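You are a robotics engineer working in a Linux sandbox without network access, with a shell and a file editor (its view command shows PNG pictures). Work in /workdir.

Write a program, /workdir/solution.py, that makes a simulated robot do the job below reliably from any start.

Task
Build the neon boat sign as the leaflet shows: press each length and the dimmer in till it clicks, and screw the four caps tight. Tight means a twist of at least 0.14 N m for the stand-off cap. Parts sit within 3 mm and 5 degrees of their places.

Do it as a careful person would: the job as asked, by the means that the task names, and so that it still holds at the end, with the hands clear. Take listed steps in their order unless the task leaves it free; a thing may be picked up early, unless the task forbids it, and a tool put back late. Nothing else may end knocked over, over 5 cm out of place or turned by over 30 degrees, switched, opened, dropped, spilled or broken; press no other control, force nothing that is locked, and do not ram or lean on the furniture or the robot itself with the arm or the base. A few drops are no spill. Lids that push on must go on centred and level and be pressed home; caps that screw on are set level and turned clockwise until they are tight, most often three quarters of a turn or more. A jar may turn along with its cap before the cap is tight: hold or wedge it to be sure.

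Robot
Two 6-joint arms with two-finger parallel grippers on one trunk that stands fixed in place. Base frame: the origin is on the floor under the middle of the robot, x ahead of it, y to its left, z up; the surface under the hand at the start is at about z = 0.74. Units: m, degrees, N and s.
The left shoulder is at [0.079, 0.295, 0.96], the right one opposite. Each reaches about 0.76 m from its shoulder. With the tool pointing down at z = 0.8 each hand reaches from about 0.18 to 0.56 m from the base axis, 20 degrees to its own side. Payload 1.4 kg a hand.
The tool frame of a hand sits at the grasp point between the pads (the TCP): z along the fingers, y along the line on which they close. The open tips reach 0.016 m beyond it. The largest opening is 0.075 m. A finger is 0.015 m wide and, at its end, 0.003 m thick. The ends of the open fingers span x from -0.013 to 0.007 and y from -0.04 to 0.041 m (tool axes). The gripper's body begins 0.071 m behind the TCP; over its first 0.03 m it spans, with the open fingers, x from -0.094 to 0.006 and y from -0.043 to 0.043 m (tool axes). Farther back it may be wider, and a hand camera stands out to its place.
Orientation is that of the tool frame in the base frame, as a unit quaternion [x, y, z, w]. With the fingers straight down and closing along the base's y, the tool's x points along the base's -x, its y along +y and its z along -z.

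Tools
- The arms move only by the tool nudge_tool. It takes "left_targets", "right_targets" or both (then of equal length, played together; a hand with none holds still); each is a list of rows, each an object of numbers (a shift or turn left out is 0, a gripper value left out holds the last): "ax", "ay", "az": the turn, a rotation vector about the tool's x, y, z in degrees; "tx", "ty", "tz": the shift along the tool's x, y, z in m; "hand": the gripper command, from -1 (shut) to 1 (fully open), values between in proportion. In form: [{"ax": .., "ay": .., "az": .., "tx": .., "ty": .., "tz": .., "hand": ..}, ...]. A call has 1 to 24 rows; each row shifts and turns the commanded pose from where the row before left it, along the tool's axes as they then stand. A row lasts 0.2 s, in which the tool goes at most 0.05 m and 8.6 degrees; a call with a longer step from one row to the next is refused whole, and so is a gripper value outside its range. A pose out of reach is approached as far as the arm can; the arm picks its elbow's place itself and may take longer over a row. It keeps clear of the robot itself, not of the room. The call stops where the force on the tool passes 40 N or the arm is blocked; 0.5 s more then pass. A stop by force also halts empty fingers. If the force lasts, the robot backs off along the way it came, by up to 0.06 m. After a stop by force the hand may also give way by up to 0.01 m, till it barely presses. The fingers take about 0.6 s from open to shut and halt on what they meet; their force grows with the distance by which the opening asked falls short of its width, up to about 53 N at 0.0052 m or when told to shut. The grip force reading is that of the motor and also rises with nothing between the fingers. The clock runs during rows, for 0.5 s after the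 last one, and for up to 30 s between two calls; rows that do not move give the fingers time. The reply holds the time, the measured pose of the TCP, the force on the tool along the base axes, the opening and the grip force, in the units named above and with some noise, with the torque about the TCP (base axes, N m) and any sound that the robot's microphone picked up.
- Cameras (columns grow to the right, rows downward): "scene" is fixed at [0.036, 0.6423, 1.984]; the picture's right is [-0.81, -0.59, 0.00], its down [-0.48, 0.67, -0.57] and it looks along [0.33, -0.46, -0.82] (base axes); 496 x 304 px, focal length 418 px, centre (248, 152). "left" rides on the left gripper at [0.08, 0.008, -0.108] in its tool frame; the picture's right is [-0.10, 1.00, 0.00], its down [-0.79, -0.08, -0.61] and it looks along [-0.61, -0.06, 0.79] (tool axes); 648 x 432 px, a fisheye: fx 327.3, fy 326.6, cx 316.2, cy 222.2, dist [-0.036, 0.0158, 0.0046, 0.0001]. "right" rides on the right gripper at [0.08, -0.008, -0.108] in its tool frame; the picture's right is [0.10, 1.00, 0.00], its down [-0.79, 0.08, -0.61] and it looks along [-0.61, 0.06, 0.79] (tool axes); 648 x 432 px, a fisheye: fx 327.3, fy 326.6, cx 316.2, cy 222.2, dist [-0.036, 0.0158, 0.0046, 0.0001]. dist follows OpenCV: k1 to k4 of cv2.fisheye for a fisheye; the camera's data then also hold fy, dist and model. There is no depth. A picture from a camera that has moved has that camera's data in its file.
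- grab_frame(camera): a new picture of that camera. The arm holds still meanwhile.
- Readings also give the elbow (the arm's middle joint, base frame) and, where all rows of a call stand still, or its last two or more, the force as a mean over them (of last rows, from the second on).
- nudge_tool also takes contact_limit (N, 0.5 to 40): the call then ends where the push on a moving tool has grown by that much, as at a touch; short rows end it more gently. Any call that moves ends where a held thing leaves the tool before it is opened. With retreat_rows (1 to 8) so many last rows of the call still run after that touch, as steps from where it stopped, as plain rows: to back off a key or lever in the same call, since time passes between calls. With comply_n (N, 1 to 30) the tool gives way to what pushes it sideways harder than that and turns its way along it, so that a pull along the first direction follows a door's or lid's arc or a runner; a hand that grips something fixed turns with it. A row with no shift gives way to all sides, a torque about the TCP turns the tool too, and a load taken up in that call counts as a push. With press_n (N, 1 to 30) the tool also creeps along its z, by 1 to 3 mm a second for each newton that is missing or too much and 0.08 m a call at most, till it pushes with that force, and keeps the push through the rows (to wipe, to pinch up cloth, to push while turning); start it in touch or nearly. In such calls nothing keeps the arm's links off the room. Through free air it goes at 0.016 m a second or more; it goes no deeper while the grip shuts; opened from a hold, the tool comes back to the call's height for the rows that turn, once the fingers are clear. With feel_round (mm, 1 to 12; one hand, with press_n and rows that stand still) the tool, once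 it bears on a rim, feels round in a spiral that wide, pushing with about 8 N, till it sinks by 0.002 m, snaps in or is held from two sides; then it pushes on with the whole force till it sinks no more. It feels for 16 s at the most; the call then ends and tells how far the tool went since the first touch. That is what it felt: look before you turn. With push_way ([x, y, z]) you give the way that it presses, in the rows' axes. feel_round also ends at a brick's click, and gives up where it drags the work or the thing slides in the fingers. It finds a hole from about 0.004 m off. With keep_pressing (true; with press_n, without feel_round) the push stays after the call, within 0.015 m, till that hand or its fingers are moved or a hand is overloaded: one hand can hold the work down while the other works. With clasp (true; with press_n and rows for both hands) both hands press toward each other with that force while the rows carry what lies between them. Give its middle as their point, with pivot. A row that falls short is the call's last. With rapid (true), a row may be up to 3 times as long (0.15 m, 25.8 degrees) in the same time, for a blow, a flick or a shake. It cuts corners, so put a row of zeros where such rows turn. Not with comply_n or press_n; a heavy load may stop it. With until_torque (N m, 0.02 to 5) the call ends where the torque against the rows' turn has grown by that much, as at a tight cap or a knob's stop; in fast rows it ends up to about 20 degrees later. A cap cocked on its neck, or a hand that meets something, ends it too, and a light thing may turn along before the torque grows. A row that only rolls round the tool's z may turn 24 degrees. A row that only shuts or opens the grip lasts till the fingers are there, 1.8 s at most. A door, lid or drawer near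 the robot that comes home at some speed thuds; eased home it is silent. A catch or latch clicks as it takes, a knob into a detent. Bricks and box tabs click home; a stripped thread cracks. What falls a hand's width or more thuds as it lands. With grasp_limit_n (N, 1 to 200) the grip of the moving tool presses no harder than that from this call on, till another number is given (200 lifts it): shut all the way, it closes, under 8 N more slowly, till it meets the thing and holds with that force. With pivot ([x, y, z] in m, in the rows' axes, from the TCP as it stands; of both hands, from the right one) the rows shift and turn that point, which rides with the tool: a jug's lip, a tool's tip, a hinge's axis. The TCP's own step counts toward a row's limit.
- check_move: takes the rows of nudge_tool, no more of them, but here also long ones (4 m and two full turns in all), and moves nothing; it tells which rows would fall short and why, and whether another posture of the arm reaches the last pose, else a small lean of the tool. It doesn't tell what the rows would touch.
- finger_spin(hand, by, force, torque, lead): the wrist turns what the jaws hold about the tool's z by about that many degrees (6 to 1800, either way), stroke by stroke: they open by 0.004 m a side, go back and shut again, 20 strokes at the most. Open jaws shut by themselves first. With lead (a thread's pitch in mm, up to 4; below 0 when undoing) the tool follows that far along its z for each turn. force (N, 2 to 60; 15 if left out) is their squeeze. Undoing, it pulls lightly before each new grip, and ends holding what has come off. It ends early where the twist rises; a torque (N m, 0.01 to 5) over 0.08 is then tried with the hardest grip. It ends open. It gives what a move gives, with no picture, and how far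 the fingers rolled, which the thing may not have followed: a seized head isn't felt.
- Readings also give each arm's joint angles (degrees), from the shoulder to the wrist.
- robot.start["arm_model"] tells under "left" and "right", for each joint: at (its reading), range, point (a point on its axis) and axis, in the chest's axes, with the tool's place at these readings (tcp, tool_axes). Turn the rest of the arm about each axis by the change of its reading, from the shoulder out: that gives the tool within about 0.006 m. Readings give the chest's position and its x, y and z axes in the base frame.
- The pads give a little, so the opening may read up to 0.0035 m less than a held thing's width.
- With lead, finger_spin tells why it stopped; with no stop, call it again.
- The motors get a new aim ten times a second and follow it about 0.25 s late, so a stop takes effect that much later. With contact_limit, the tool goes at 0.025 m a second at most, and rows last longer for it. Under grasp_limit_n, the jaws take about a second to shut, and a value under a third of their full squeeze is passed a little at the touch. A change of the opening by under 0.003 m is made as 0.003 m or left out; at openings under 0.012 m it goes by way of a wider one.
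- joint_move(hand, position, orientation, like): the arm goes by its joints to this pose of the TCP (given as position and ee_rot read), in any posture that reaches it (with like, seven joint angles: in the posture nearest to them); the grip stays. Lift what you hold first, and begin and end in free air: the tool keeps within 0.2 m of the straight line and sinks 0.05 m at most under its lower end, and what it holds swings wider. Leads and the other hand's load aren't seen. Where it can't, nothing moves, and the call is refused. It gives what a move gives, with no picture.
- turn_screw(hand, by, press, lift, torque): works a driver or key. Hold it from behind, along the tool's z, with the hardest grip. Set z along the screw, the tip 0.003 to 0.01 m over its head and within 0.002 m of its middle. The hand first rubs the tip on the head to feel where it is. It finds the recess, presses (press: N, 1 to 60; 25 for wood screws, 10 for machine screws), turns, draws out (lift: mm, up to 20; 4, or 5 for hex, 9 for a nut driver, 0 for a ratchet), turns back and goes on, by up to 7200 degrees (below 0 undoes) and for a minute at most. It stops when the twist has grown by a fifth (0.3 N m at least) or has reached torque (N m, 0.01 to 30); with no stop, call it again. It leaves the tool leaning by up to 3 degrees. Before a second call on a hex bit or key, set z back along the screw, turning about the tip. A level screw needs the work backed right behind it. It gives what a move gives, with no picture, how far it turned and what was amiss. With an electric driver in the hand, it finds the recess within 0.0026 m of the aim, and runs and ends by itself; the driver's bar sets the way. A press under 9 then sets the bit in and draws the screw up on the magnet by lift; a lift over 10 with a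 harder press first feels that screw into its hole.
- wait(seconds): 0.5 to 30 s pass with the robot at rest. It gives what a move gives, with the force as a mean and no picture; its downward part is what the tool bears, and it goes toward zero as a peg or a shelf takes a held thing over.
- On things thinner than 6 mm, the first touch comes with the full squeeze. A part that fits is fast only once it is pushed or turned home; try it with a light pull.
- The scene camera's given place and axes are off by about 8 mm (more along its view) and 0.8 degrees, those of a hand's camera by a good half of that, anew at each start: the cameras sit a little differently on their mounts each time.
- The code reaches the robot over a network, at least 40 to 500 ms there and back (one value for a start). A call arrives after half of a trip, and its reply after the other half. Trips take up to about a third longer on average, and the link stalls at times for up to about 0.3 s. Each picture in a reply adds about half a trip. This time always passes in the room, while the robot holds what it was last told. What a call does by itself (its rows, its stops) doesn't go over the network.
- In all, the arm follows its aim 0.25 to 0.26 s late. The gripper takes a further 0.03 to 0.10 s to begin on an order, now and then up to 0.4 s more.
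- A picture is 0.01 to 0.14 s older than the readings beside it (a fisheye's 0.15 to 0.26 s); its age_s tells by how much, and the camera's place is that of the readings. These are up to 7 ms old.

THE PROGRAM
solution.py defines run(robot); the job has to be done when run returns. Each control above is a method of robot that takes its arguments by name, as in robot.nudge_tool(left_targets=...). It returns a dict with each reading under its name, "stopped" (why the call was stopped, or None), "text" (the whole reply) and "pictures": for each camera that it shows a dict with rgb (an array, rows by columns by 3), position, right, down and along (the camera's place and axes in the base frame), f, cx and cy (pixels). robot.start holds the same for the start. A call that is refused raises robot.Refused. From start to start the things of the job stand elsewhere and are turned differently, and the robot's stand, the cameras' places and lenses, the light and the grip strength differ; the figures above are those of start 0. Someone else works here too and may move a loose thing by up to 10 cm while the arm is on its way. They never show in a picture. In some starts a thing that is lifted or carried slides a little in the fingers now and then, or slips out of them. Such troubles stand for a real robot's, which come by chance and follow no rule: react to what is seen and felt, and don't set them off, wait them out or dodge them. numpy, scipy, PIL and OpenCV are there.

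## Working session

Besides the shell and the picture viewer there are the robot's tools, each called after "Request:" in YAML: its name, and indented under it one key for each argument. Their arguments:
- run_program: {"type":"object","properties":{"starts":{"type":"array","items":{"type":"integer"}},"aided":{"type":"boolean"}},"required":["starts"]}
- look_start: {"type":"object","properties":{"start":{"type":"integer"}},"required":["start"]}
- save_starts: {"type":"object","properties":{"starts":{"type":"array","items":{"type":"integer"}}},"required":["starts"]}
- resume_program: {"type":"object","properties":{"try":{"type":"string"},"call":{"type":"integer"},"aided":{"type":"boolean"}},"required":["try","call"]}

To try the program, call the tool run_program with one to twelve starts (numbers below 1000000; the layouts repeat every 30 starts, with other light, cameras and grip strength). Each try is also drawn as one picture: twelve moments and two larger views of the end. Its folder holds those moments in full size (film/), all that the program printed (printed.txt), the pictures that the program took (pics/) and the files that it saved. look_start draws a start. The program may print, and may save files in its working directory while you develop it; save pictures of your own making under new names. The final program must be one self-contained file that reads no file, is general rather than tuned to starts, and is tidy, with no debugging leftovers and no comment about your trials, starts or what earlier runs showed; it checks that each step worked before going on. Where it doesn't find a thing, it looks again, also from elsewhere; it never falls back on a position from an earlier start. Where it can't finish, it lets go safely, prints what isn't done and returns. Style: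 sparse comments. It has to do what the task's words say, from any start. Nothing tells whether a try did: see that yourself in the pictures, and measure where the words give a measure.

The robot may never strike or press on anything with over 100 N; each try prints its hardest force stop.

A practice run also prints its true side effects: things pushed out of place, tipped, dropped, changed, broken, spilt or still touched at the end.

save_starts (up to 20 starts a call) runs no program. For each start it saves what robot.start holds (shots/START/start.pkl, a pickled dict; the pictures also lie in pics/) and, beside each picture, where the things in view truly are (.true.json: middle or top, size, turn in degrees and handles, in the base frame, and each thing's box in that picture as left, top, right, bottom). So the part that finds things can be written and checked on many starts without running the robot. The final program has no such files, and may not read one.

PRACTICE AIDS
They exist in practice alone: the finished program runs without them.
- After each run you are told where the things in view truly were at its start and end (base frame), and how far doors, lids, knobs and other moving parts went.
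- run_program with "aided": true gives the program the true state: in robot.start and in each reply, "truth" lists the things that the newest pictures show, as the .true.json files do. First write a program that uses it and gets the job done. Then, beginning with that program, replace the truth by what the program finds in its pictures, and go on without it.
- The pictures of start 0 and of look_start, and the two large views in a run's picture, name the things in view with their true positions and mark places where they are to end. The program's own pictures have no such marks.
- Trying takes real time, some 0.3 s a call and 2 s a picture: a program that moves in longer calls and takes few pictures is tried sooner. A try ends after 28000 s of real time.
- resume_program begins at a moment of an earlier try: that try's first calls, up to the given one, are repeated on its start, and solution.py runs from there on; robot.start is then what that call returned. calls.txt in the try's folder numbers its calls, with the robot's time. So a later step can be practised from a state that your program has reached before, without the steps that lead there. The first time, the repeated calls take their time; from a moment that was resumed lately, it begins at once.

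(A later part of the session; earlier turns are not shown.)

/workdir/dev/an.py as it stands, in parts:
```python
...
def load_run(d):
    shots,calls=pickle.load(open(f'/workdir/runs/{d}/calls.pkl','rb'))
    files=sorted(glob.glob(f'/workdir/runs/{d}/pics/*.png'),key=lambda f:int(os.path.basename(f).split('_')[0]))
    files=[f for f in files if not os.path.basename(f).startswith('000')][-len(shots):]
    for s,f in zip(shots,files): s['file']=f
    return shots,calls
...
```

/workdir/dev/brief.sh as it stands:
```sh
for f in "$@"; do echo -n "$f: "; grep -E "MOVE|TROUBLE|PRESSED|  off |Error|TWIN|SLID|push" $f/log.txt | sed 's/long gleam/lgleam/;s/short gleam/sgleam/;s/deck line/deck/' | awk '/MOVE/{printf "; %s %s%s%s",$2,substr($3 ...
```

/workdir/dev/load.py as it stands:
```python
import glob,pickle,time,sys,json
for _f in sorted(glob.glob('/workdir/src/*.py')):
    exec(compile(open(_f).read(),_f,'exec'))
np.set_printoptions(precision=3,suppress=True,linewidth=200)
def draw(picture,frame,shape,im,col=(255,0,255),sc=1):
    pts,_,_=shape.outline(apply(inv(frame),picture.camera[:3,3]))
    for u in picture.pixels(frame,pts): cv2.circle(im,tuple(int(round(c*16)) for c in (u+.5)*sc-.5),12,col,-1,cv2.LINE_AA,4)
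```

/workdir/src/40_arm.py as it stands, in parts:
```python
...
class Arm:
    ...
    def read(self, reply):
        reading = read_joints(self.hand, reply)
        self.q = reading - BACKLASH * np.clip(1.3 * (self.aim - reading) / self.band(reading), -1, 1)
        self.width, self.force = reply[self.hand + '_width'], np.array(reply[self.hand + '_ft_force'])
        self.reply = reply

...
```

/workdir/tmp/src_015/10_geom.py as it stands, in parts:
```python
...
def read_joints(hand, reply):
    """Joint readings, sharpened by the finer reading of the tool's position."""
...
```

Request:
run_program:
  starts: [0,4,3,2,6]
  aided: true

```text
start 0: the program ran to its end; ended at 540 s after 319 calls; force stops 0; side effects: none; picture: runs/016_start0/film.png
truly, at the start (base frame, m): sign backboard middle [0.495, -0.05, 0.758], turned -90.0 degrees; neon wave middle [0.399, -0.376, 0.748], turned -92.0 degrees; neon wave middle [0.662, -0.372, 0.748], turned 89.0 degrees; neon hull middle [0.308, 0.091, 0.748], turned -84.0 degrees; neon deck line middle [0.458, 0.213, 0.746], turned -102.0 degrees; neon mast middle [0.41, 0.268, 0.748], turned 5.0 degrees; neon pennant middle [0.743, 0.376, 0.746], turned 158.0 degrees; neon mainsail middle [0.554, 0.204, 0.748], turned -88.0 degrees; neon jib middle [0.534, 0.327, 0.748], turned -88.0 degrees; neon sun middle [0.605, -0.577, 0.748], turned 45.0 degrees; neon horizon middle [0.397, -0.584, 0.746], turned 77.0 degrees; long neon gleam middle [0.649, 0.191, 0.746], turned 115.0 degrees; short neon gleam middle [0.553, 0.428, 0.746], turned 7.0 degrees; neon gull middle [0.455, -0.283, 0.748], turned -98.0 degrees; neon gull middle [0.517, -0.362, 0.748], turned 102.0 degrees; dimmer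 middle [0.337, 0.258, 0.75], turned 63.0 degrees
truly, at the end (base frame, m): sign backboard middle [0.495, -0.05, 0.758], turned -90.0 degrees; neon wave middle [0.387, 0.019, 0.776], turned 89.0 degrees; neon wave middle [0.387, -0.121, 0.776], turned -90.0 degrees; neon hull middle [0.435, 0.01, 0.776], turned -90.0 degrees; neon deck line middle [0.454, 0.01, 0.776], turned -90.0 degrees; neon mast middle [0.387, 0.194, 0.748], turned 120.0 degrees; neon pennant middle [0.743, 0.376, 0.746], turned 158.0 degrees; neon mainsail middle [0.56, 0.2, 0.748], turned -93.0 degrees; neon jib middle [0.534, 0.327, 0.748], turned -88.0 degrees; neon sun middle [0.605, -0.577, 0.748], turned 45.0 degrees; neon horizon middle [0.397, -0.584, 0.746], turned 77.0 degrees; long neon gleam middle [0.649, 0.191, 0.746], turned 115.0 degrees; short neon gleam middle [0.553, 0.428, 0.746], turned 7.0 degrees; neon gull middle [0.455, -0.283, 0.748], turned -98.0 degrees; neon gull middle [0.517, -0.362, 0.748], turned 102.0 degrees; dimmer middle [0.337, 0.258, 0.75], turned 63.0 degrees

start 4: the program ran to its end; ended at 222 s after 137 calls; force stops 0; side effects: none; picture: runs/016_start4/film.png
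truly, at the start (base frame, m): sign backboard middle [0.499, -0.045, 0.758], turned -92.0 degrees; neon wave middle [0.326, -0.534, 0.748], turned 94.0 degrees; neon wave middle [0.358, -0.364, 0.748], turned -55.0 degrees; neon hull middle [0.343, 0.287, 0.748], turned -83.0 degrees; neon deck line middle [0.508, 0.257, 0.746], turned 81.0 degrees; neon mast middle [0.404, 0.236, 0.748], turned 2.0 degrees; neon pennant middle [0.402, 0.423, 0.746], turned 83.0 degrees; neon mainsail middle [0.607, 0.462, 0.748], turned -36.0 degrees; neon jib middle [0.642, 0.233, 0.748], turned -10.0 degrees; neon sun middle [0.722, -0.385, 0.748], turned -69.0 degrees; neon horizon middle [0.542, -0.493, 0.746], turned 179.0 degrees; long neon gleam middle [0.511, 0.422, 0.746], turned 106.0 degrees; short neon gleam middle [0.325, 0.464, 0.746], turned 143.0 degrees; neon gull middle [0.311, -0.177, 0.748], turned -66.0 degrees; neon gull middle [0.423, -0.571, 0.748], turned -137.0 degrees; dimmer middle [0.449, 0.483, 0.75], turned -49.0 degrees
truly, at the end (base frame, m): sign backboard middle [0.499, -0.045, 0.758], turned -92.0 degrees; neon wave middle [0.326, -0.534, 0.748], turned 94.0 degrees; neon wave middle [0.358, -0.364, 0.748], turned -55.0 degrees; neon hull middle [0.343, 0.287, 0.748], turned -83.0 degrees; neon deck line middle [0.508, 0.257, 0.746], turned 81.0 degrees; neon mast middle [0.404, 0.236, 0.748], turned 2.0 degrees; neon mainsail middle [0.607, 0.462, 0.748], turned -36.0 degrees; neon jib middle [0.642, 0.233, 0.748], turned -10.0 degrees; neon sun middle [0.722, -0.385, 0.748], turned -69.0 degrees; neon horizon middle [0.542, -0.493, 0.746], turned 179.0 degrees; long neon gleam middle [0.511, 0.422, 0.746], turned 106.0 degrees; short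 neon gleam middle [0.325, 0.464, 0.746], turned 143.0 degrees; neon gull middle [0.311, -0.177, 0.748], turned -66.0 degrees; neon gull middle [0.571, -0.29, 0.748], turned -152.0 degrees; dimmer middle [0.449, 0.483, 0.75], turned -49.0 degrees; stand-off cap middle [0.581, -0.38, 0.746], turned -102.0 degrees

start 3: the program ran to its end; ended at 477 s after 275 calls; force stops 0; side effects: none; picture: runs/016_start3/film.png
truly, at the start (base frame, m): sign backboard middle [0.412, -0.203, 0.758], turned -92.0 degrees; neon wave middle [0.219, -0.389, 0.748], turned 97.0 degrees; neon wave middle [0.311, -0.489, 0.748], turned -106.0 degrees; neon hull middle [0.251, 0.13, 0.748], turned -86.0 degrees; neon deck line middle [0.553, 0.2, 0.746], turned 25.0 degrees; neon mast middle [0.311, 0.115, 0.748], turned -4.0 degrees; neon pennant middle [0.307, 0.285, 0.746], turned 29.0 degrees; neon mainsail middle [0.41, 0.055, 0.748], turned -87.0 degrees; neon jib middle [0.608, 0.074, 0.748], turned 1.0 degrees; neon sun middle [0.401, -0.475, 0.748], turned -66.0 degrees; neon horizon middle [0.322, -0.646, 0.746], turned -22.0 degrees; long neon gleam middle [0.515, 0.295, 0.746], turned -53.0 degrees; short neon gleam middle [0.423, 0.251, 0.746], turned 123.0 degrees; neon gull middle [0.216, -0.572, 0.748], turned -145.0 degrees; neon gull middle [0.429, -0.604, 0.748], turned 108.0 degrees; dimmer middle [0.36, 0.264, 0.75], turned -176.0 degrees
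truly, at the end (base frame, m): sign backboard middle [0.413, -0.203, 0.758], turned -92.0 degrees; neon wave middle [0.219, -0.389, 0.748], turned 97.0 degrees; neon wave middle [0.311, -0.489, 0.748], turned -106.0 degrees; neon hull middle [0.251, 0.13, 0.748], turned -86.0 degrees; neon deck line middle [0.553, 0.2, 0.746], turned 25.0 degrees; neon mast middle [0.311, 0.115, 0.748], turned -4.0 degrees; neon pennant middle [0.301, 0.295, 0.748], turned 29.0 degrees; neon mainsail middle [0.448, -0.201, 0.776], turned -92.0 degrees; neon sun middle [0.401, -0.475, 0.748], turned -66.0 degrees; neon horizon middle [0.387, -0.31, 0.776], turned 88.0 degrees; long neon gleam middle [0.515, 0.295, 0.746], turned -53.0 degrees; short neon gleam middle [0.423, 0.251, 0.746], turned 123.0 degrees; neon gull middle [0.216, -0.572, 0.748], turned -145.0 degrees; neon gull middle [0.429, -0.604, 0.748], turned 108.0 degrees; dimmer middle [0.36, 0.264, 0.75], turned -176.0 degrees; stand-off cap middle [0.558, -0.481, 0.746], turned -132.0 degrees

start 2: the program ran to its end; ended at 98 s after 54 calls; force stops 0; side effects: none; picture: runs/016_start2/film.png
truly, at the start (base frame, m): sign backboard middle [0.394, -0.061, 0.758], turned -97.0 degrees; neon wave middle [0.265, -0.332, 0.748], turned -85.0 degrees; neon wave middle [0.303, -0.433, 0.748], turned -6.0 degrees; neon hull middle [0.223, 0.265, 0.748], turned -121.0 degrees; neon deck line middle [0.619, 0.309, 0.746], turned 92.0 degrees; neon mast middle [0.319, 0.245, 0.748], turned 5.0 degrees; neon pennant middle [0.345, 0.435, 0.746], turned 99.0 degrees; neon mainsail middle [0.416, 0.206, 0.748], turned -82.0 degrees; neon jib middle [0.427, 0.309, 0.748], turned -97.0 degrees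; neon sun middle [0.506, -0.613, 0.748], turned -46.0 degrees; neon horizon middle [0.384, -0.354, 0.746], turned 26.0 degrees; long neon gleam middle [0.513, 0.312, 0.746], turned -78.0 degrees; short neon gleam middle [0.501, 0.416, 0.746], turned 54.0 degrees; neon gull middle [0.385, -0.543, 0.748], turned 1.0 degrees; neon gull middle [0.306, -0.55, 0.748], turned -57.0 degrees; dimmer middle [0.27, 0.451, 0.75], turned -162.0 degrees
truly, at the end (base frame, m): sign backboard middle [0.394, -0.061, 0.758], turned -97.0 degrees; neon wave middle [0.265, -0.332, 0.748], turned -85.0 degrees; neon wave middle [0.303, -0.433, 0.748], turned -6.0 degrees; neon hull middle [0.223, 0.265, 0.748], turned -121.0 degrees; neon deck line middle [0.619, 0.309, 0.746], turned 92.0 degrees; neon mast middle [0.319, 0.245, 0.748], turned 5.0 degrees; neon pennant middle [0.345, 0.435, 0.746], turned 99.0 degrees; neon mainsail middle [0.416, 0.206, 0.748], turned -82.0 degrees; neon jib middle [0.427, 0.309, 0.748], turned -97.0 degrees; neon sun middle [0.506, -0.613, 0.748], turned -46.0 degrees; neon horizon middle [0.384, -0.354, 0.746], turned 26.0 degrees; long neon gleam middle [0.513, 0.312, 0.746], turned -78.0 degrees; short neon gleam middle [0.501, 0.416, 0.746], turned 54.0 degrees; neon gull middle [0.385, -0.543, 0.748], turned 1.0 degrees; neon gull middle [0.306, -0.55, 0.748], turned -57.0 degrees; dimmer middle [0.27, 0.451, 0.75], turned -162.0 degrees
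2,20,30,50))
    ~~~~~~~~~^^^^^^^^^^^^^^^^^^^^^^^^^^^^^^^^^
  File "solution.py", line 1827, in cap_trial
    job.take(move);log('  w',arm.width)
    ~~~~~~~~^^^^^^
  File "solution.py", line 1543, in take
    lies = self.approach(move)
  File "solution.py", line 1509, in approach
    lies = self.spot_again(thing, arm.look())[thing.shape is not thing.shape.upright][1].pose
           ~~~~~~~~~~~~~~~^^^^^^^^^^^^^^^^^^^
  File "solution.py", line 1478, in spot_again
    raise Trouble('the %s does not lie where it was seen' % shape.name)
<run_path>.Trouble: the cap does not lie where it was seen

start 6: the program ran to its end; ended at 62 s after 40 calls; force stops 0; side effects: none; picture: runs/016_start6/film.png
truly, at the start (base frame, m): sign backboard middle [0.455, 0.001, 0.758], turned -90.0 degrees; neon wave middle [0.439, -0.438, 0.748], turned -171.0 degrees; neon wave middle [0.344, -0.292, 0.748], turned -93.0 degrees; neon hull middle [0.31, 0.298, 0.748], turned -91.0 degrees; neon deck line middle [0.266, 0.004, 0.746], turned -118.0 degrees; neon mast middle [0.516, 0.264, 0.746], turned -119.0 degrees; neon pennant middle [0.361, 0.487, 0.746], turned 113.0 degrees; neon mainsail middle [0.669, 0.306, 0.748], turned -133.0 degrees; neon jib middle [0.509, 0.396, 0.748], turned 87.0 degrees; neon sun middle [0.626, -0.342, 0.748], turned -86.0 degrees; neon horizon middle [0.426, -0.34, 0.746], turned -49.0 degrees; long neon gleam middle [0.412, 0.464, 0.746], turned -90.0 degrees; short neon gleam middle [0.613, 0.55, 0.746], turned 170.0 degrees; neon gull middle [0.526, -0.359, 0.748], turned -166.0 degrees; neon gull middle [0.289, -0.521, 0.748], turned -55.0 degrees; dimmer middle [0.384, 0.343, 0.75], turned 118.0 degrees
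truly, at the end (base frame, m): sign backboard middle [0.455, 0.001, 0.758], turned -90.0 degrees; neon wave middle [0.439, -0.438, 0.748], turned -171.0 degrees; neon wave middle [0.344, -0.292, 0.748], turned -93.0 degrees; neon hull middle [0.31, 0.298, 0.748], turned -91.0 degrees; neon deck line middle [0.266, 0.004, 0.746], turned -118.0 degrees; neon mast middle [0.516, 0.264, 0.746], turned -119.0 degrees; neon pennant middle [0.361, 0.487, 0.746], turned 113.0 degrees; neon mainsail middle [0.669, 0.306, 0.748], turned -133.0 degrees; neon jib middle [0.509, 0.396, 0.748], turned 87.0 degrees; neon sun middle [0.626, -0.342, 0.748], turned -86.0 degrees; neon horizon middle [0.426, -0.34, 0.746], turned -49.0 degrees; long neon gleam middle [0.412, 0.464, 0.746], turned -90.0 degrees; short neon gleam middle [0.613, 0.55, 0.746], turned 170.0 degrees; neon gull middle [0.526, -0.359, 0.748], turned -166.0 degrees; neon gull middle [0.289, -0.521, 0.748], turned -55.0 degrees; dimmer middle [0.384, 0.343, 0.75], turned 118.0 degrees
Traceback (most recent call last):
  File "solution.py", line 1801, in run
    try: f(robot)
         ~^^^^^^^
  File "solution.py", line 1852, in run
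    robot=Spy(robot);job=Job(robot);job.survey();checkpoint(job,'survey');job.limit=480
                                    ~~~~~~~~~~^^
  File "solution.py", line 1396, in survey
    self.find_mount(arm, own)
    ~~~~~~~~~~~~~~~^^^^^^^^^^
  File "solution.py", line 1413, in find_mount
    raise Trouble('the %s camera does not show the fingers' % arm.hand)
<run_path>.Trouble: the right camera does not show the fingers
```

```bash
cd /workdir; sh dev/brief.sh runs/016_start{0,4,3,2,6}; cut -c1-200 runs/016_start4/log.txt | head -60
```

```text
runs/016_start0: ; wave r0.6.T~.... [TROUBLE the wave does not go into its place]; wave r0.4. OK30; wave r5.8M~; wave r0.5. OK21; hull l0.2. OK12; deck l0.9R; deck l0.6 [TROUBLE the move was stopped: stopped in row 1 (left hand): the held thing left the tool; the commanded pose is now the measured one]; deck l0.6 [TROUBLE the deck does not lie where it was seen]; deck l3.6. OK12; mast l0.8. NOSNAP36~..~. [TROUBLE the mast does not go into its place]
runs/016_start4:  [TROUBLE the deck does not lie where it was seen] [TROUBLE the deck does not lie where it was seen] [TROUBLE the deck does not lie where it was seen]; deck l0.3R; deck l0.6 [TROUBLE the deck rests on another side than it seemed to]; gull r1.7 [TROUBLE the move was stopped: stopped in row 3 (right hand): the held thing left the tool; the commanded pose is now the measured one]; gull r1.6~.... [TROUBLE the gull does not go into its place]; gull r1.5 [TROUBLE the move was stopped: stopped in row 3 (right hand): the held thing left the tool; the commanded pose is now the measured one]
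runs/016_start3: ; horizon r0.0R; horizon r0.5. OK15; jib l3.7~~. NOSNAP15. NOSNAP15.. NOSNAP15 [TROUBLE the jib does not go into its place]; jib r1.4~~. OK18; mainsail r0.7. OK33; pennant l0.0R; pennant r2.3 [TROUBLE the pennant does not lie where it was seen]; pennant r2.3 [TROUBLE the pennant does not lie where it was seen]; pennant r2.3 [TROUBLE the pennant does not lie where it was seen]; pennant r2.3 [TROUBLE the pennant does not lie where it was seen]; sun r1.0 [TROUBLE the fingers have missed the sun]; sun r1.0 [TROUBLE the fingers have missed the sun]
runs/016_start2: ; cap r0.643157488749543M
runs/016_start6: 
key 0.3394
checkpoint survey call 52 t 84.4
[('cap', [0.254, 0.49]), ('short gleam', [0.315, 0.464]), ('mainsail', [0.597, 0.462]), ('deck line', [0.496, 0.258]), ('dimmer', [0.439, 0.484]), ('pennant', [0.393, 0.422]), ('long gleam', [0.499, 0
checkpoint c52 call 52 t 84.4
  spot 24 deck line 41 0.64 sd 0.7 [np.float64(159.0), np.float64(162.8), np.float64(94.6)] [ -0.48   2.63  -1.66  -0.01  -0.01 180.01]
TROUBLE the deck line does not lie where it was seen
checkpoint c55 call 55 t 99.8
  spot 25 deck line 45 0.73 sd 0.6 [np.float64(97.2), np.float64(71.0), np.float64(75.0)] [-0.32 -0.9  -2.42  0.    0.   -0.04]
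  spot 26 deck line 40 0.60 sd 0.7 [np.float64(114.3), np.float64(114.5), np.float64(110.2)] [ -0.91   4.2   -2.03   0.03   0.   179.92]
TROUBLE the deck line does not lie where it was seen
checkpoint c59 call 59 t 106.9
  spot 27 deck line 47 0.70 sd 0.6 [np.float64(107.9), np.float64(104.7), np.float64(84.4)] [   0.35    3.33   -1.23   -0.01    0.   -179.97]
  spot 28 deck line 40 0.60 sd 0.6 [np.float64(122.4), np.float64(111.7), np.float64(104.7)] [  -1.07    3.24   -2.04   -0.03   -0.   -179.93]
TROUBLE the deck line does not lie where it was seen
checkpoint c63 call 63 t 115.0
  spot 29 deck line 47 0.70 sd 0.6 [np.float64(102.3), np.float64(108.5), np.float64(83.3)] [   0.41    3.45   -1.05   -0.01    0.   -179.85]
  FOOT odds -25.2 80.75181621693697 [([0.508, 0.257, 0.746], 81.0, 90)]
MOVE deck line left cost 0.3 roll None from [0.5  0.26] hold [-3.65  7.27 28.  ] tilt 0 t 119.3 call 65
  spot 30 deck line 67 1.00 sd 0.4 [np.float64(139.6), np.float64(6.1), np.float64(7.6)] [ 0.89 -2.46 -2.18  0.01  0.02  0.14]
  close 30 0.83 [-0.36 -0.55  1.43  0.04  0.02 -0.43] open 0 z -0.7
  touch miss [-0.39  1.83 -1.88] F [-3.   0.5  3.9]
  drag miss [-2.84 27.3  -8.54] F [ 7.6 -1.  -2.9]
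checkpoint c74 call 74 t 132.6
MOVE deck line left cost 0.6 seat None from [0.49 0.26] hold [-0.55  0.   18.5 ] tilt 0 t 132.6 call 74
  spot 33 deck line 64 0.96 sd 0.4 [np.float64(113.5), np.float64(20.4), np.float64(12.3)] [  0.66 -11.41  -0.05   0.04  -0.04 179.82]
TROUBLE the deck line rests on another side than it seemed to
checkpoint c76 call 76 t 135.0
MOVE gull right cost 1.7 seat None from [ 0.3  -0.18] hold [-7.19 -3.36 26.06] tilt 24 t 135.0 call 76
  spot 34 gull 43 0.96 sd 1.2 [np.float64(12.7)] [ 0.59  0.47  0.91 -0.01 -0.03 -0.29]
  close 42 0.93 [-0.22 -0.43 -0.09  0.   -0.04 -0.04] open 0.033 z 0.8
  grip miss [ 1.49  0.75 -0.59 -0.12 -0.26  0.62]
  #84 nudge_tool: stopped in row 3 (right hand): the held thing left the tool; the commanded pose is now the measured one
TROUBLE the move was stopped: stopped in row 3 (right hand): the held thing left the tool; the commanded pose is now the measured one
checkpoint c84 call 84 t 152.2
MOVE gull right cost 1.6 seat None from [ 0.41 -0.57] hold [-7.19 -3.36 26.06] tilt 24 t 152.2 call 84
  spot 36 gull 42 0.93 sd 1.2 [np.float64(13.8)] [ 0.67 -0.64  0.22 -0.01 -0.03 -0.43]
  close 39 0.91 [ 0.14  0.25 -0.18  0.   -0.03 -0.24] open 0.033 z 0.0
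  grip miss [-0.48  0.09  0.59  1.24 -0.32 -0.05]
  hold 38 w 10.4 21 0.88 doubt 53 53 [-1.26 -0.49  0.94 -0.03 -0.25 -1.43]
  hold 39 w 10.9 23 0.88 doubt 65 45 [-0.2  -0.16  1.17  0.18 -0.16  0.39]
  SLID [ 2.5  -0.3   2.98  0.91  0.15  2.42]
  board 218 0.83 [ 0.58  0.23 -0.6   0.09  0.01 -0.03] sd [0.21 0.1  0.16]
  hold 40 w 11.1 22 0.92 doubt 43 38 [-1.47 -0.91 -0.16 -0.23 -0.2  -1.65]
  board 201 0.85 [-0.85  0.16  0.84  0.01  0.02 -0.07] sd [0.18 0.09 0.18]
  hover miss [-0.55 -1.04 -2.65  0.53  1.04  1.13] worst 1.2
  down miss [ 0.14 -1.06 -8.05  0.44  0.85  1.31] F [-3.6 -0.9  5.5]
  hold 41 w 10.9 22 0.92 doubt 40 37 [ 0.14  0.05  0.24  0.08 -0.04  0.33]
  board 199 0.83 [ 0.05 -0.96 -1.13 -0.15 -0.    0.07] sd [0.18 0.09 0.16]
  off [ 0.71  0.71  0.78  0.78  1.48  1.98  1.58  1.88  9.94 10.16  9.83  9.97] [([0.311, -0.177, 0.748], -66.0, 0), ([0.571, -0.157, 0.784], -94.0, 0)]
  hold 42 w 10.9 22 0.92 doubt 41 36 [-1.46 -0.79 -0.1  -0.18 -0.33 -1.46]
  board 202 0.84 [-0.43  0.16 -0.03  0.16 -0.04  0.09] sd [0.2  0.09 0.16]
  hover miss [ 0.71 -0.84  0.66  0.84  1.05 -0.83] worst 1.4
  down miss [-0.27  0.27 -9.19  0.74  1.36 -0.7 ] F [-7.6 -2.   3.7]
  hold 43 w 10.9 22 0.92 doubt 40 36 [0.21 0.05 0.32 0.17 0.04 0.36]
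  board 202 0.84 [ 0.98  0.44 -0.11 -0.04 -0.04 -0.15] sd [0.18 0.09 0.17]
  off [ 0.66  0.6   0.95  0.92  0.55  2.78  1.    2.36  9.99 10.26  9.84 10.01] [([0.311, -0.177, 0.748], -66.0, 0), ([0.571, -0.157, 0.784], -92.0, 1)]
  hold 44 w 10.9 22 0.92 doubt 39 23 [-1.54 -0.67 -0.18 -0.09 -0.26 -1.28]
  board 202 0.82 [-0.29  0.68  1.71  0.11  0.06 -0.06] sd [0.2  0.1  0.16]
  hover miss [ 0.59  0.25 -0.4   1.25  1.27 -0.86] worst 1.4
  down miss [ 0.92  0.79 -6.78  1.41  1.27 -0.94] F [-4.2 -0.7  3.6]
```

```bash
cd /workdir; sed -i 's/np.float64(\([-0-9.]*\))/\1/g' runs/016_*/log.txt; grep -v -E "checkpoint|  board " runs/016_start0/log.txt | cut -c1-175 | sed 's/slant.*F/F/; s/(\[\([^]]*\)\]/(\1/g' | awk '/ push /{p=$0;next}{if(p){print p;p=""};print}' | tail -n +3
```

```text
MOVE wave right cost 0.6 seat None from [ 0.4  -0.38] hold [ 1.97  1.04 19.4 ] tilt 12 t 97.6 call 52
  spot 24 wave 76 0.97 sd 0.5 [11.0] [-0.24  0.75  0.05  0.02 -0.04 -0.14]
  close 56 0.98 [ 0.47 -0.29  0.8   0.07 -0.06  0.03] open 0.033 z 0.9
  grip miss [ 0.21 -0.28  0.68 -0.49  0.47  0.03]
  hold 26 w 7.0 30 0.97 doubt 20 11 [ 1.   -0.14  0.52  0.4   0.38  1.48]
  hold 27 w 7.0 30 1.00 doubt 21 14 [ 0.9  -0.13  0.75  0.75 -0.03  2.13]
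  hold 28 w 7.0 30 1.00 doubt 23 14 [ 0.75 -0.02  0.67  1.12  0.02  2.15]
  hover miss [ 0.1  -0.22  0.38  0.53  1.05  0.36] worst 1.1
  down miss [-0.01 -0.64 -8.25  0.51  1.2   0.29] F [-1.7 -2.   6.3]
  hold 29 w 7.0 30 1.00 doubt 18 10 [ 0.68  0.05  0.79  1.35 -0.08  2.22]
  off [-0.16 -0.17 -0.16 -0.17  1.3   0.55  1.11  0.74  7.75  8.92  8.04  8.63] [(0.387, -0.119, 0.784, 90.0, 0), (0.662, -0.372, 0.748, 89.0, 0)]
  WRONG TWIN
  hold 30 w 10.1 37 1.00 doubt 21 16 [ 0.66  0.27  0.85  0.85 -0.64  1.78]
  hold 31 w 10.9 35 0.95 doubt 35 19 [ 0.17  0.07  0.66  0.6  -0.25  2.25]
  hover miss [ 0.18 -0.83 -0.3   1.51  0.81  0.24] worst 1.4
  down miss [-0.43  0.3  -3.27  1.89  0.75  0.28] F [-4.9 -4.9  1.5]
  hold 32 w 10.9 33 0.89 doubt 51 29 [ 0.11  0.01  0.67  0.66 -0.16  2.3 ]
  SLID [ 1.36  1.09  2.57  0.91 -0.46  1.54]
  off [1.87 1.77 1.85 1.79 2.76 0.66 2.24 1.19 2.3  6.8  3.43 5.68] [(0.387, 0.02, 0.778, 89.0, 1), (0.662, -0.372, 0.748, 89.0, 0)]
  hold 33 w 10.9 36 1.00 doubt 19 20 [-0.05  0.03 -0.19  0.   -0.23 -0.02]
  hover miss [ 0.56 -0.91 -0.15  1.66  0.54 -0.1 ] worst 1.5
  down miss [-0.2  -0.91 -9.89  1.5   0.74 -0.04] F [-4.  -4.7  4. ]
  hold 34 w 10.9 36 1.00 doubt 22 19 [-0.1   0.07 -0.06 -0.02  0.19  0.09]
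  off [-0.86 -0.88 -0.87 -0.88  0.22  0.65  0.33  0.54  8.96 11.05  9.49 10.53] [(0.385, 0.022, 0.783, 91.0, 0), (0.662, -0.372, 0.748, 89.0, 0)]
  hold 35 w 10.9 36 1.00 doubt 16 19 [-0.16 -0.03 -0.26 -0.16  0.13  0.02]
  hover miss [ 0.34 -1.07 -0.39  1.23  0.57  0.33] worst 1.3
  down miss [ 0.18 -2.13 -9.39  1.16  0.82  0.19] F [-7.6 -5.5  4.7]
  hold 36 w 10.9 36 1.00 doubt 30 35 [-0.09  0.05 -0.19 -0.01  0.37  0.2 ]
  off [-0.87 -0.88 -0.87 -0.88  1.55  1.23  1.47  1.31  8.46 10.14  8.88  9.72] [(0.386, 0.022, 0.783, 90.0, 1), (0.662, -0.372, 0.748, 89.0, 0)]
  hold 37 w 10.9 35 0.97 doubt 37 32 [-0.17  0.03 -0.09 -0.06  0.53  0.16]
  hover miss [-0.19 -0.83  0.48  0.84  0.67 -0.02] worst 1.5
  down miss [-1.19 -1.09 -9.27  0.72  0.96 -0.01] F [-3.  -2.7  5.7]
  hold 38 w 10.9 34 0.94 doubt 38 30 [-0.12  0.08 -0.23  0.    0.48  0.15]
  off [-1.04 -1.05 -1.04 -1.05  1.52  1.34  1.47  1.38  8.28  9.68  8.63  9.33] [(0.386, 0.022, 0.783, 90.0, 1), (0.662, -0.372, 0.748, 89.0, 0)]
TROUBLE the wave does not go into its place
  hold 39 w 10.9 35 1.00 doubt 16 32 [-0.24 -0.12 -0.56 -0.38  0.22  0.22]
  put miss [ 3.89 -1.06 -1.95 -0.78 -0.21  0.01] F [-3.6  0.2 11.4]
MOVE wave right cost 0.4 seat None from [ 0.39 -0.33] hold [ 1.97  1.04 19.4 ] tilt 12 t 200.1 call 113
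  spot 40 wave 77 0.99 sd 0.5 [9.0] [-1.54 -0.78  0.44  0.03 -0.04  0.47]
  close 52 1.00 [-0.02  0.94  0.47  0.06 -0.07 -0.05] open 0.033 z 0.9
  grip miss [-0.44  0.2  -0.58  0.25  0.36 -0.15]
  hold 42 w 7.0 31 1.00 doubt 19 14 [ 0.33 -0.78  0.65 -0.2   0.45  2.85]
  hold 43 w 10.9 36 0.97 doubt 33 27 [ 0.21 -0.14  0.74  0.47 -1.05  2.49]
  hold 44 w 10.9 37 0.97 doubt 28 22 [ 0.2  -0.09  0.91  0.59 -0.89  2.37]
  hover miss [-0.23  0.64  1.98 -0.55 -1.07  0.51] worst 1.4
  down miss [-0.31  1.34 -4.44 -0.15 -0.9   0.5 ] F [-0.2 -0.2  2. ]
  hold 45 w 10.9 36 0.95 doubt 53 56 [ 0.23 -0.06  0.97  0.64 -0.86  2.34]
  off [ 0.96  0.95  0.96  0.95  0.8  -0.27  0.53 -0.    5.18  4.71  5.06  4.83] [(0.386, 0.019, 0.781, 89.0, 2), (0.662, -0.372, 0.748, 89.0, 0)]
    push 27 of 32 False
  #136 nudge_tool: heard: snap
    push 30 of 32 F [ 0.4  1.  27.6] lead [-0.01  8.81  5.   -0.02 -1.55 -0.06] w 10.9 True
  PRESSED wave True
  end [(0.387, 0.02, 0.776, 89.0, 0), (0.662, -0.372, 0.748, 89.0, 0)] 240.1
MOVE wave right cost 5.8 carry [ 0.42 -0.41] from [ 0.66 -0.37] hold [ 4.8   4.98 19.31] tilt 42 t 240.1 call 141
  spot 47 wave 76 1.00 sd 1.1 [8.3] [ 1.92 -0.05  1.18  0.03 -0.11  0.23]
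  close 57 0.89 [-0.65 -0.55 -0.83  0.02 -0.07  0.19] open 0.020999999999999998 z 0.3
  grip miss [ 1.27  0.48  1.48  0.29 -0.5  -0.05]
  hold 49 w 7.0 34 0.89 doubt 81 29 [ 0.82 -0.22 -0.78 -0.88  3.99  0.92]
  SLID [ 2.88  1.39  0.46 -1.49  4.24 -0.35]
  hold 50 w 7.0 38 0.97 doubt 24 22 [ 0.31  0.25  0.17  0.46 -0.07  0.17]
  put miss [ 1.42 -1.08 -1.66 -0.23 -0.69 -0.34] F [-4.   0.8 14.3]
MOVE wave right cost 0.5 seat None from [ 0.41 -0.41] hold [ 1.97  1.04 19.4 ] tilt 12 t 269.8 call 156
  spot 51 wave 76 0.99 sd 0.5 [8.1] [-4.12 -1.33  0.96  0.01 -0.02  2.4 ]
  close 54 1.00 [-0.06  0.22  0.07  0.07 -0.07  0.11] open 0.033 z 1.0
  grip miss [ 1.32 -0.03  0.98 -0.08 -0.06 -0.49]
  hold 53 w 7.0 30 0.97 doubt 28 15 [ 1.22 -0.35 -0.36 -0.42  1.02  2.79]
  hold 54 w 10.9 37 0.97 doubt 36 19 [ 1.14  0.51  0.11  0.78 -0.45  2.13]
  hold 55 w 10.9 34 0.92 doubt 38 22 [ 1.18  0.53  0.06  0.96 -0.66  2.24]
  hover miss [ 0.82 -0.72  1.48  2.03  1.28  0.18] worst 2.3
  down miss [-0.   -0.02 -2.63  2.37  1.44 -0.09] F [-1.6 -0.7  2.8]
  hold 56 w 10.9 35 0.95 doubt 38 31 [ 1.09  0.52  0.16  0.87 -0.37  2.2 ]
  off [0.77 0.68 0.74 0.7  0.64 0.67 0.65 0.66 0.47 4.82 1.55 3.73] [(0.387, 0.02, 0.776, 89.0, 0), (0.387, -0.12, 0.778, -90.0, 2)]
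    push 18 of 40 False
  #175 nudge_tool: heard: snap
    push 21 of 40 F [-1.4 -0.3 20.7] lead [ 0.24  5.19  3.01 -0.59  0.6   0.03] w 10.9 True
  PRESSED wave True
  end [(0.387, 0.02, 0.776, 89.0, 0), (0.387, -0.12, 0.776, -90.0, 0)] 305.1
MOVE hull left cost 0.2 seat None from [0.31 0.09] hold [  0.44 -15.    18.5 ] tilt 0 t 305.1 call 180
  spot 58 hull 107 1.00 sd 0.3 [4.8] [ 2.14  1.58  0.39  0.01  0.03 -0.06]
  close 89 0.99 [ 0.27 -0.02  0.19  0.    0.02 -0.05] open 0.033 z 0.6
  grip miss [-0.4   0.89 -0.45  0.17  0.68 -0.05]
  hold 60 w 7.0 49 0.98 doubt 16 13 [ 0.27 -0.43  0.35  0.18  0.2  -0.21]
  hold 61 w 9.7 50 1.00 doubt 19 18 [ 0.63 -0.2  -0.41 -0.22 -0.4   0.49]
  hold 62 w 10.9 49 1.00 doubt 17 17 [ 0.19 -0.29  0.64  0.5   0.42  0.09]
  hover miss [ 0.74 -0.87  2.91 -0.56  0.19  0.  ] worst 1.1
  down miss [ 0.61 -1.09 -2.85 -0.67  0.25  0.02] F [-1.6  1.9  2.4]
  hold 63 w 10.9 49 1.00 doubt 16 21 [ 0.21 -0.28  0.68  0.55  0.42  0.13]
  off [-1.19 -1.2  -1.16 -1.17 -0.38 -0.23 -0.35 -0.27  4.79  2.83  4.1   3.1 ] [(0.434, 0.011, 0.78, -90.0, 0)]
  #202 nudge_tool: heard: snap
    push 12 of 32 F [-1.4  0.8  8.8] lead [ 0.12  3.36  1.74 -0.81 -2.2   0.01] w 10.9 True
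  PRESSED hull True
  #204 nudge_tool: left hand out of reach, approached as far as the arm can: row 1 (row 1: the arm can't take that pose from this posture; short by 0.0 m and 3.0 degrees)
  end [(0.435, 0.01, 0.776, -90.0, 0)] 350.8
  spot 65 deck line 64 0.96 sd 0.5 [45.9, 13.9, 40.3] [-1.49  0.3  -0.85  0.   -0.05  0.29]
  FOOT odds 26.4 -101.85606286765194 [(0.458, 0.213, 0.746, -102.0, 90)]
MOVE deck line left cost 0.9 roll None from [0.46 0.22] hold [21.08  7.76 28.  ] tilt 0 t 356.5 call 209
  spot 66 deck line 67 1.00 sd 0.4 [161.3, 25.0, 43.3] [ 3.14 -0.65 -0.   -0.06  0.04 -0.29]
  close 51 0.94 [-0.79  0.43  2.65 -0.06  0.02 -0.13] open 0 z 2.6
  touch miss [0.65 1.1  3.92] F [-0.4 -1.3  3. ]
  drag miss [  2.58  22.37 -12.94] F [-8.3  3.4  1.2]
MOVE deck line left cost 0.6 seat None from [0.47 0.21] hold [-8.55  0.   18.5 ] tilt 0 t 380.7 call 221
  spot 69 deck line 67 1.00 sd 0.6 [1.2, 156.0, 161.8] [-4.16 -2.07  1.29  0.    0.   -2.12]
  close 67 1.00 [ 2.22  0.79 -0.72 -0.01  0.08 -0.29] open 0.033 z 0.6
  grip miss [-17.04   8.54  -6.43   5.44   7.24   0.78]
  #230 nudge_tool: stopped in row 1 (left hand): the held thing left the tool; the commanded pose is now the measured one
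TROUBLE the move was stopped: stopped in row 1 (left hand): the held thing left the tool; the commanded pose is now the measured one
MOVE deck line left cost 0.6 seat None from [0.47 0.21] hold [ 8.55 -0.   18.5 ] tilt 0 t 401.0 call 233
  spot 71 deck line 0 0.00 sd 28.3 [268.0, 268.0, 268.0] [0. 0. 0. 0. 0. 0.]
TROUBLE the deck line does not lie where it was seen
MOVE deck line left cost 3.6 seat None from [0.5 0.2] hold [-45.77  -0.    19.4 ] tilt 12 t 409.6 call 237
  spot 72 deck line 57 1.00 sd 1.8 [0.4, 154.3, 145.0] [-0.26 -0.08  1.09 -0.02 -0.   -0.05]
  close 53 1.00 [-0.33 -0.39  0.32 -0.02  0.   -0.08] open 0.033 z 1.4
  grip miss [ 0.7  -0.5   1.69 -1.35  0.2   0.18]
  hold 74 w 10.5 39 0.95 doubt 34 34 [-0.01  0.28 -0.26  0.42  0.13 -0.04]
  hold 75 w 10.9 39 0.95 doubt 34 34 [-0.03  0.24 -0.2   0.1   0.23  0.02]
  hold 76 w 10.9 39 0.95 doubt 35 34 [-0.01  0.21  0.02 -0.1   0.1   0.01]
  hover miss [ 0.72  0.24  1.43 -0.76  0.95  0.13] worst 0.8
  down miss [ 1.02  0.34 -2.38 -0.79  0.78  0.27] F [-3.3  2.1  2. ]
  hold 77 w 10.9 39 0.95 doubt 37 37 [-0.01  0.21 -0.02 -0.03  0.11  0.  ]
  off [0.86 0.85 0.86 0.85 0.26 0.04 0.23 0.08 3.   4.57 3.27 4.3 ] [(0.453, 0.01, 0.778, -90.0, 1)]
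  #255 nudge_tool: heard: snap
    push 12 of 28 F [ 6.9 -5.  12.6] lead [ 0.25  4.03  2.2   0.93 -1.12 -0.16] w 10.9 True
  PRESSED deck line True
  end [(0.454, 0.01, 0.776, -90.0, 0)] 447.2
MOVE mast left cost 0.8 seat None from [0.41 0.27] hold [10.08 -0.   19.56] tilt 24 t 447.2 call 260
  spot 79 mast 85 1.00 sd 0.9 [1.1, 136.9, 81.8] [ 1.58 -1.86  1.04  0.   -0.04 -0.19]
  close 85 1.00 [-0.15 -0.24 -0.4  -0.   -0.11  0.06] open 0.033 z 0.6
  grip miss [-0.8   0.72 -0.35 -0.32  0.51  0.  ]
  hold 81 w 10.5 41 1.00 doubt 14 10 [-0.54  0.23  1.88 -1.36 -0.12 -0.12]
  hold 82 w 10.9 36 0.88 doubt 92 123 [-0.62  0.48  0.78 -0.24 -0.88 -0.22]
  hold 83 w 10.9 33 0.82 doubt 122 111 [-0.6   0.38  0.92 -0.5  -0.88 -0.18]
  hover miss [-0.19  0.34  0.05 -0.64  0.42  0.21] worst 0.7
  down miss [-0.1  -0.28 -4.84 -0.71  0.28  0.17] F [-6.4  3.3  3.7]
  hold 84 w 10.9 30 0.73 doubt 171 179 [ 0.04  0.37  0.74 -0.73 -0.27 -0.08]
  off [ 0.19  0.17  0.18  0.17 -0.77 -0.91 -0.79 -0.87  6.33  4.14  6.    4.75] [(0.545, 0.011, 0.782, 90.0, 2)]
    push 36 of 31 False
  PRESSED mast False
  hold 85 w 10.9 31 0.82 doubt 122 103 [-1.04  0.35  1.82 -0.42  1.36 -0.13]
  hover miss [ 0.71  0.08  1.76 -2.2   0.   -0.  ] worst 1.1
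  down miss [ 0.14 -0.25 -5.22 -2.25  0.07 -0.14] F [-7.7  4.2  2.1]
  hold 86 w 10.9 33 0.80 doubt 146 104 [-0.05  0.39  1.36 -1.68 -0.05 -0.41]
  SLID [-6.06  0.48  3.15  1.94  1.08 -0.22]
  off [-5.31 -5.31 -5.31 -5.31 -1.44 -1.07 -1.38 -1.18  7.41  7.67  7.45  7.6 ] [(0.545, 0.011, 0.782, 90.0, 2)]
  hold 87 w 10.9 31 0.79 doubt 136 120 [ 0.89 -0.04 -0.11 -0.02  0.43  0.03]
  hover miss [-0.21 -0.05 -0.97  2.16  0.68  0.07] worst 1.0
  down miss [-0.32  0.91 -8.26  2.28  0.87  0.24] F [-5.9  4.   4.4]
  hold 88 w 10.9 32 0.82 doubt 119 136 [ 0.24 -0.02  0.07 -0.06  0.05 -0.02]
  off [-1.37 -1.38 -1.37 -1.38  2.71  1.81  2.58  2.06 10.87  9.36 10.64  9.78] [(0.541, 0.008, 0.784, 90.0, 2)]
  hold 89 w 10.9 30 0.73 doubt 158 127 [ 2.02 -0.05 -0.22 -0.02  0.77  0.09]
  SLID [ 3.09 -0.21  0.16 -0.89  0.48  0.12]
  hover miss [-0.55 -0.26 -1.09  1.03  1.48  0.  ] worst 1.4
  down miss [ -1.89   0.59 -10.14   1.29   1.83   0.1 ] F [ 1.9 -0.9  7.1]
  hold 90 w 10.9 28 0.70 doubt 194 184 [ 0.14 -0.12  0.79 -1.3  -0.82 -0.11]
  off [-2.47 -2.51 -2.48 -2.5   4.09  2.84  3.9   3.19 14.1  11.22 13.66 12.03] [(0.545, 0.006, 0.786, 90.0, 3)]
TROUBLE the mast does not go into its place
  hold 91 w 10.9 42 1.00 doubt 13 4 [ 1.78  0.1  -1.1  -0.75  0.14 -0.03]
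  put miss [ 2.19 -0.71 -0.84 -0.04  1.17  0.13] F [-3.7  0.8 10.9]
```

```bash
cd /workdir; cat > tmp/c1.py <<'E'
exec(open('dev/an.py').read())
for r,a,b,h in (('016_start0',200,208,'left'),('015_start4',97,101,'right')):
    shots,calls=load_run(r)
    for c in calls:
        if a<=c[0]<=b:
            rows=c[2].get(h+'_targets')
            print(c[0],c[1],c[3].get('time_s'),len(rows) if rows else '',read_joints(h,c[3]) if h+'_position' in c[3] else '',c[3].get(h+'_ft_force'),c[3].get(h+'_width'),c[2].get('like') and np.round(c[2]['like'],2))
            if 'out of reach' in c[3]['text']: print(rows, c[3]['text'][:700])
E
python3 tmp/c1.py; cat tmp/v.py
```

```text
200 nudge_tool 342.2 3 [-43.1   58.12 -29.39  60.1   -1.1   46.2 ] [-1.6, 1.9, 2.4] 0.0109 None
201 grab_frame None   None None None
202 nudge_tool 344.4 3 [-43.25  58.58 -29.2   59.21  -1.68  46.1 ] [-1.4, 0.8, 8.8] 0.0109 None
203 joint_move 345.5  [-43.07  58.47 -29.21  59.51  -1.29  46.2 ] [-3.4, 1.2, 2.9] 0.0109 [ 42.97  59.85   0.    60.73  60.93  89.45 -47.05]
204 nudge_tool 347.2 1 [-43.09  58.38 -29.23  59.38  -1.4   46.1 ] [-3.3, 2.7, -0.1] 0.03 None
[{'tx': 0.0, 'ty': 0.0, 'tz': 0.0, 'ax': 0.0, 'ay': 0.0, 'az': 0.0, 'hand': -0.19999999999999996}] time_s: 347.2
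left_position: [0.4175, 0.0034, 0.7896]
left_ee_rot: [0.703, 0.711, -0.012, 0.013]
left_ft_force: [-3.3, 2.7, -0.1]
left_mean force: [-2.37, 1.71, -0.01]
left_moment: [-0.04, -0.01, 0.03]
left_width: 0.03
left_grip_force: 0.0
left_joint angles: [43.1, 58.4, 0.0, 60.8, 59.4, 88.6, -46.1]
left_elbow: [0.2391, 0.133, 1.098]
left hand out of reach, approached as far as the arm can: row 1 (row 1: the arm can't take that pose from this posture; short by 0.0 m and 3.0 degrees)
right_position: [0.1942, -0.5372, 1.0007]
right_ee_rot: [0.503, 0.863, -0.029, 0.044]
right_ft_force: [1.3, -0.5, -3.0]
right_mean force: [0.56, -0.62, -1.84]
right_moment: [-0.03, -0.09, 0.06]
right_width: 0.03
205 nudge_tool 348.7 3 [-42.95  53.35 -23.52  56.3   -1.28  46.2 ] [7.5, -8.5, -0.2] 0.03 None
206 nudge_tool 350.8 6 [-42.95  50.89 -26.08  60.73  -1.32  46.19] [-0.4, 1.4, -3.9] 0.03 None
207 grab_frame None   None None None
208 nudge_tool 356.5 20 [-12.11  34.88  15.46  26.98   8.1  -46.1 ] [0.1, 0.4, 2.9] 0.0745 None
97 grab_frame None   None None None
98 nudge_tool 157.1 5 [ 56.75  56.34 -19.59  45.94  13.72 -56.89] [-1.7, 0.0, 7.4] 0.007 None
99 nudge_tool 158.6 1 [ 56.79  56.2  -19.63  45.97  13.9  -56.81] [0.0, 0.4, 0.2] 0.024 None
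[{'tx': 0.0, 'ty': 0.0, 'tz': 0.0, 'ax': 0.0, 'ay': 0.0, 'az': 0.0, 'hand': -0.36}] time_s: 158.6
left_position: [0.1909, 0.531, 0.996]
left_ee_rot: [-0.5, 0.865, 0.019, 0.034]
left_ft_force: [0.7, 2.5, -0.1]
left_mean force: [1.17, 1.66, 0.16]
left_moment: [0.09, 0.03, 0.05]
left_width: 0.075
left_grip_force: 0.0
left_joint angles: [-60.5, 4.0, 0.0, 96.1, 75.3, 89.9, -0.4]
left_elbow: [0.0791, 0.3342, 1.223]
right_position: [0.3193, 0.1037, 0.7636]
right_ee_rot: [0.833, -0.536, -0.121, -0.065]
right_ft_force: [0.0, 0.4, 0.2]
right_mean force: [-0.31, 0.08, 0.4]
right_moment: [-0.02, -0.01, 0.0]
right_width: 0.024
right_grip_force: 0.1
right_joint angles: [56.8, 56.2, 0.0, 70.4, 46.0, 76.1, -56.8]
right_elbow: [0.1912, -0.0998, 1.107]
right hand out of reach, approached as 
100 nudge_tool 159.9 3 [ 55.5   53.27 -17.03  45.68  14.   -58.2 ] [4.8, 8.2, -1.9] 0.024 None
101 nudge_tool 161.8 6 [ 55.73  50.37 -20.09  50.93  14.01 -57.99] [-0.5, -0.1, -4.1] 0.024 None
exec(open('/workdir/dev/an.py').read())
d=sys.argv[1];shots,calls=load_run(d)
ims=[]
for n in map(int,sys.argv[2:]):
    im=cv2.imread(shots[n]['file'])[20:340,130:520][::-1,::-1].copy();cv2.putText(im,str(n),(4,14),0,.5,(0,255,255),1);ims.append(im)
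sheet(ims,3)
```

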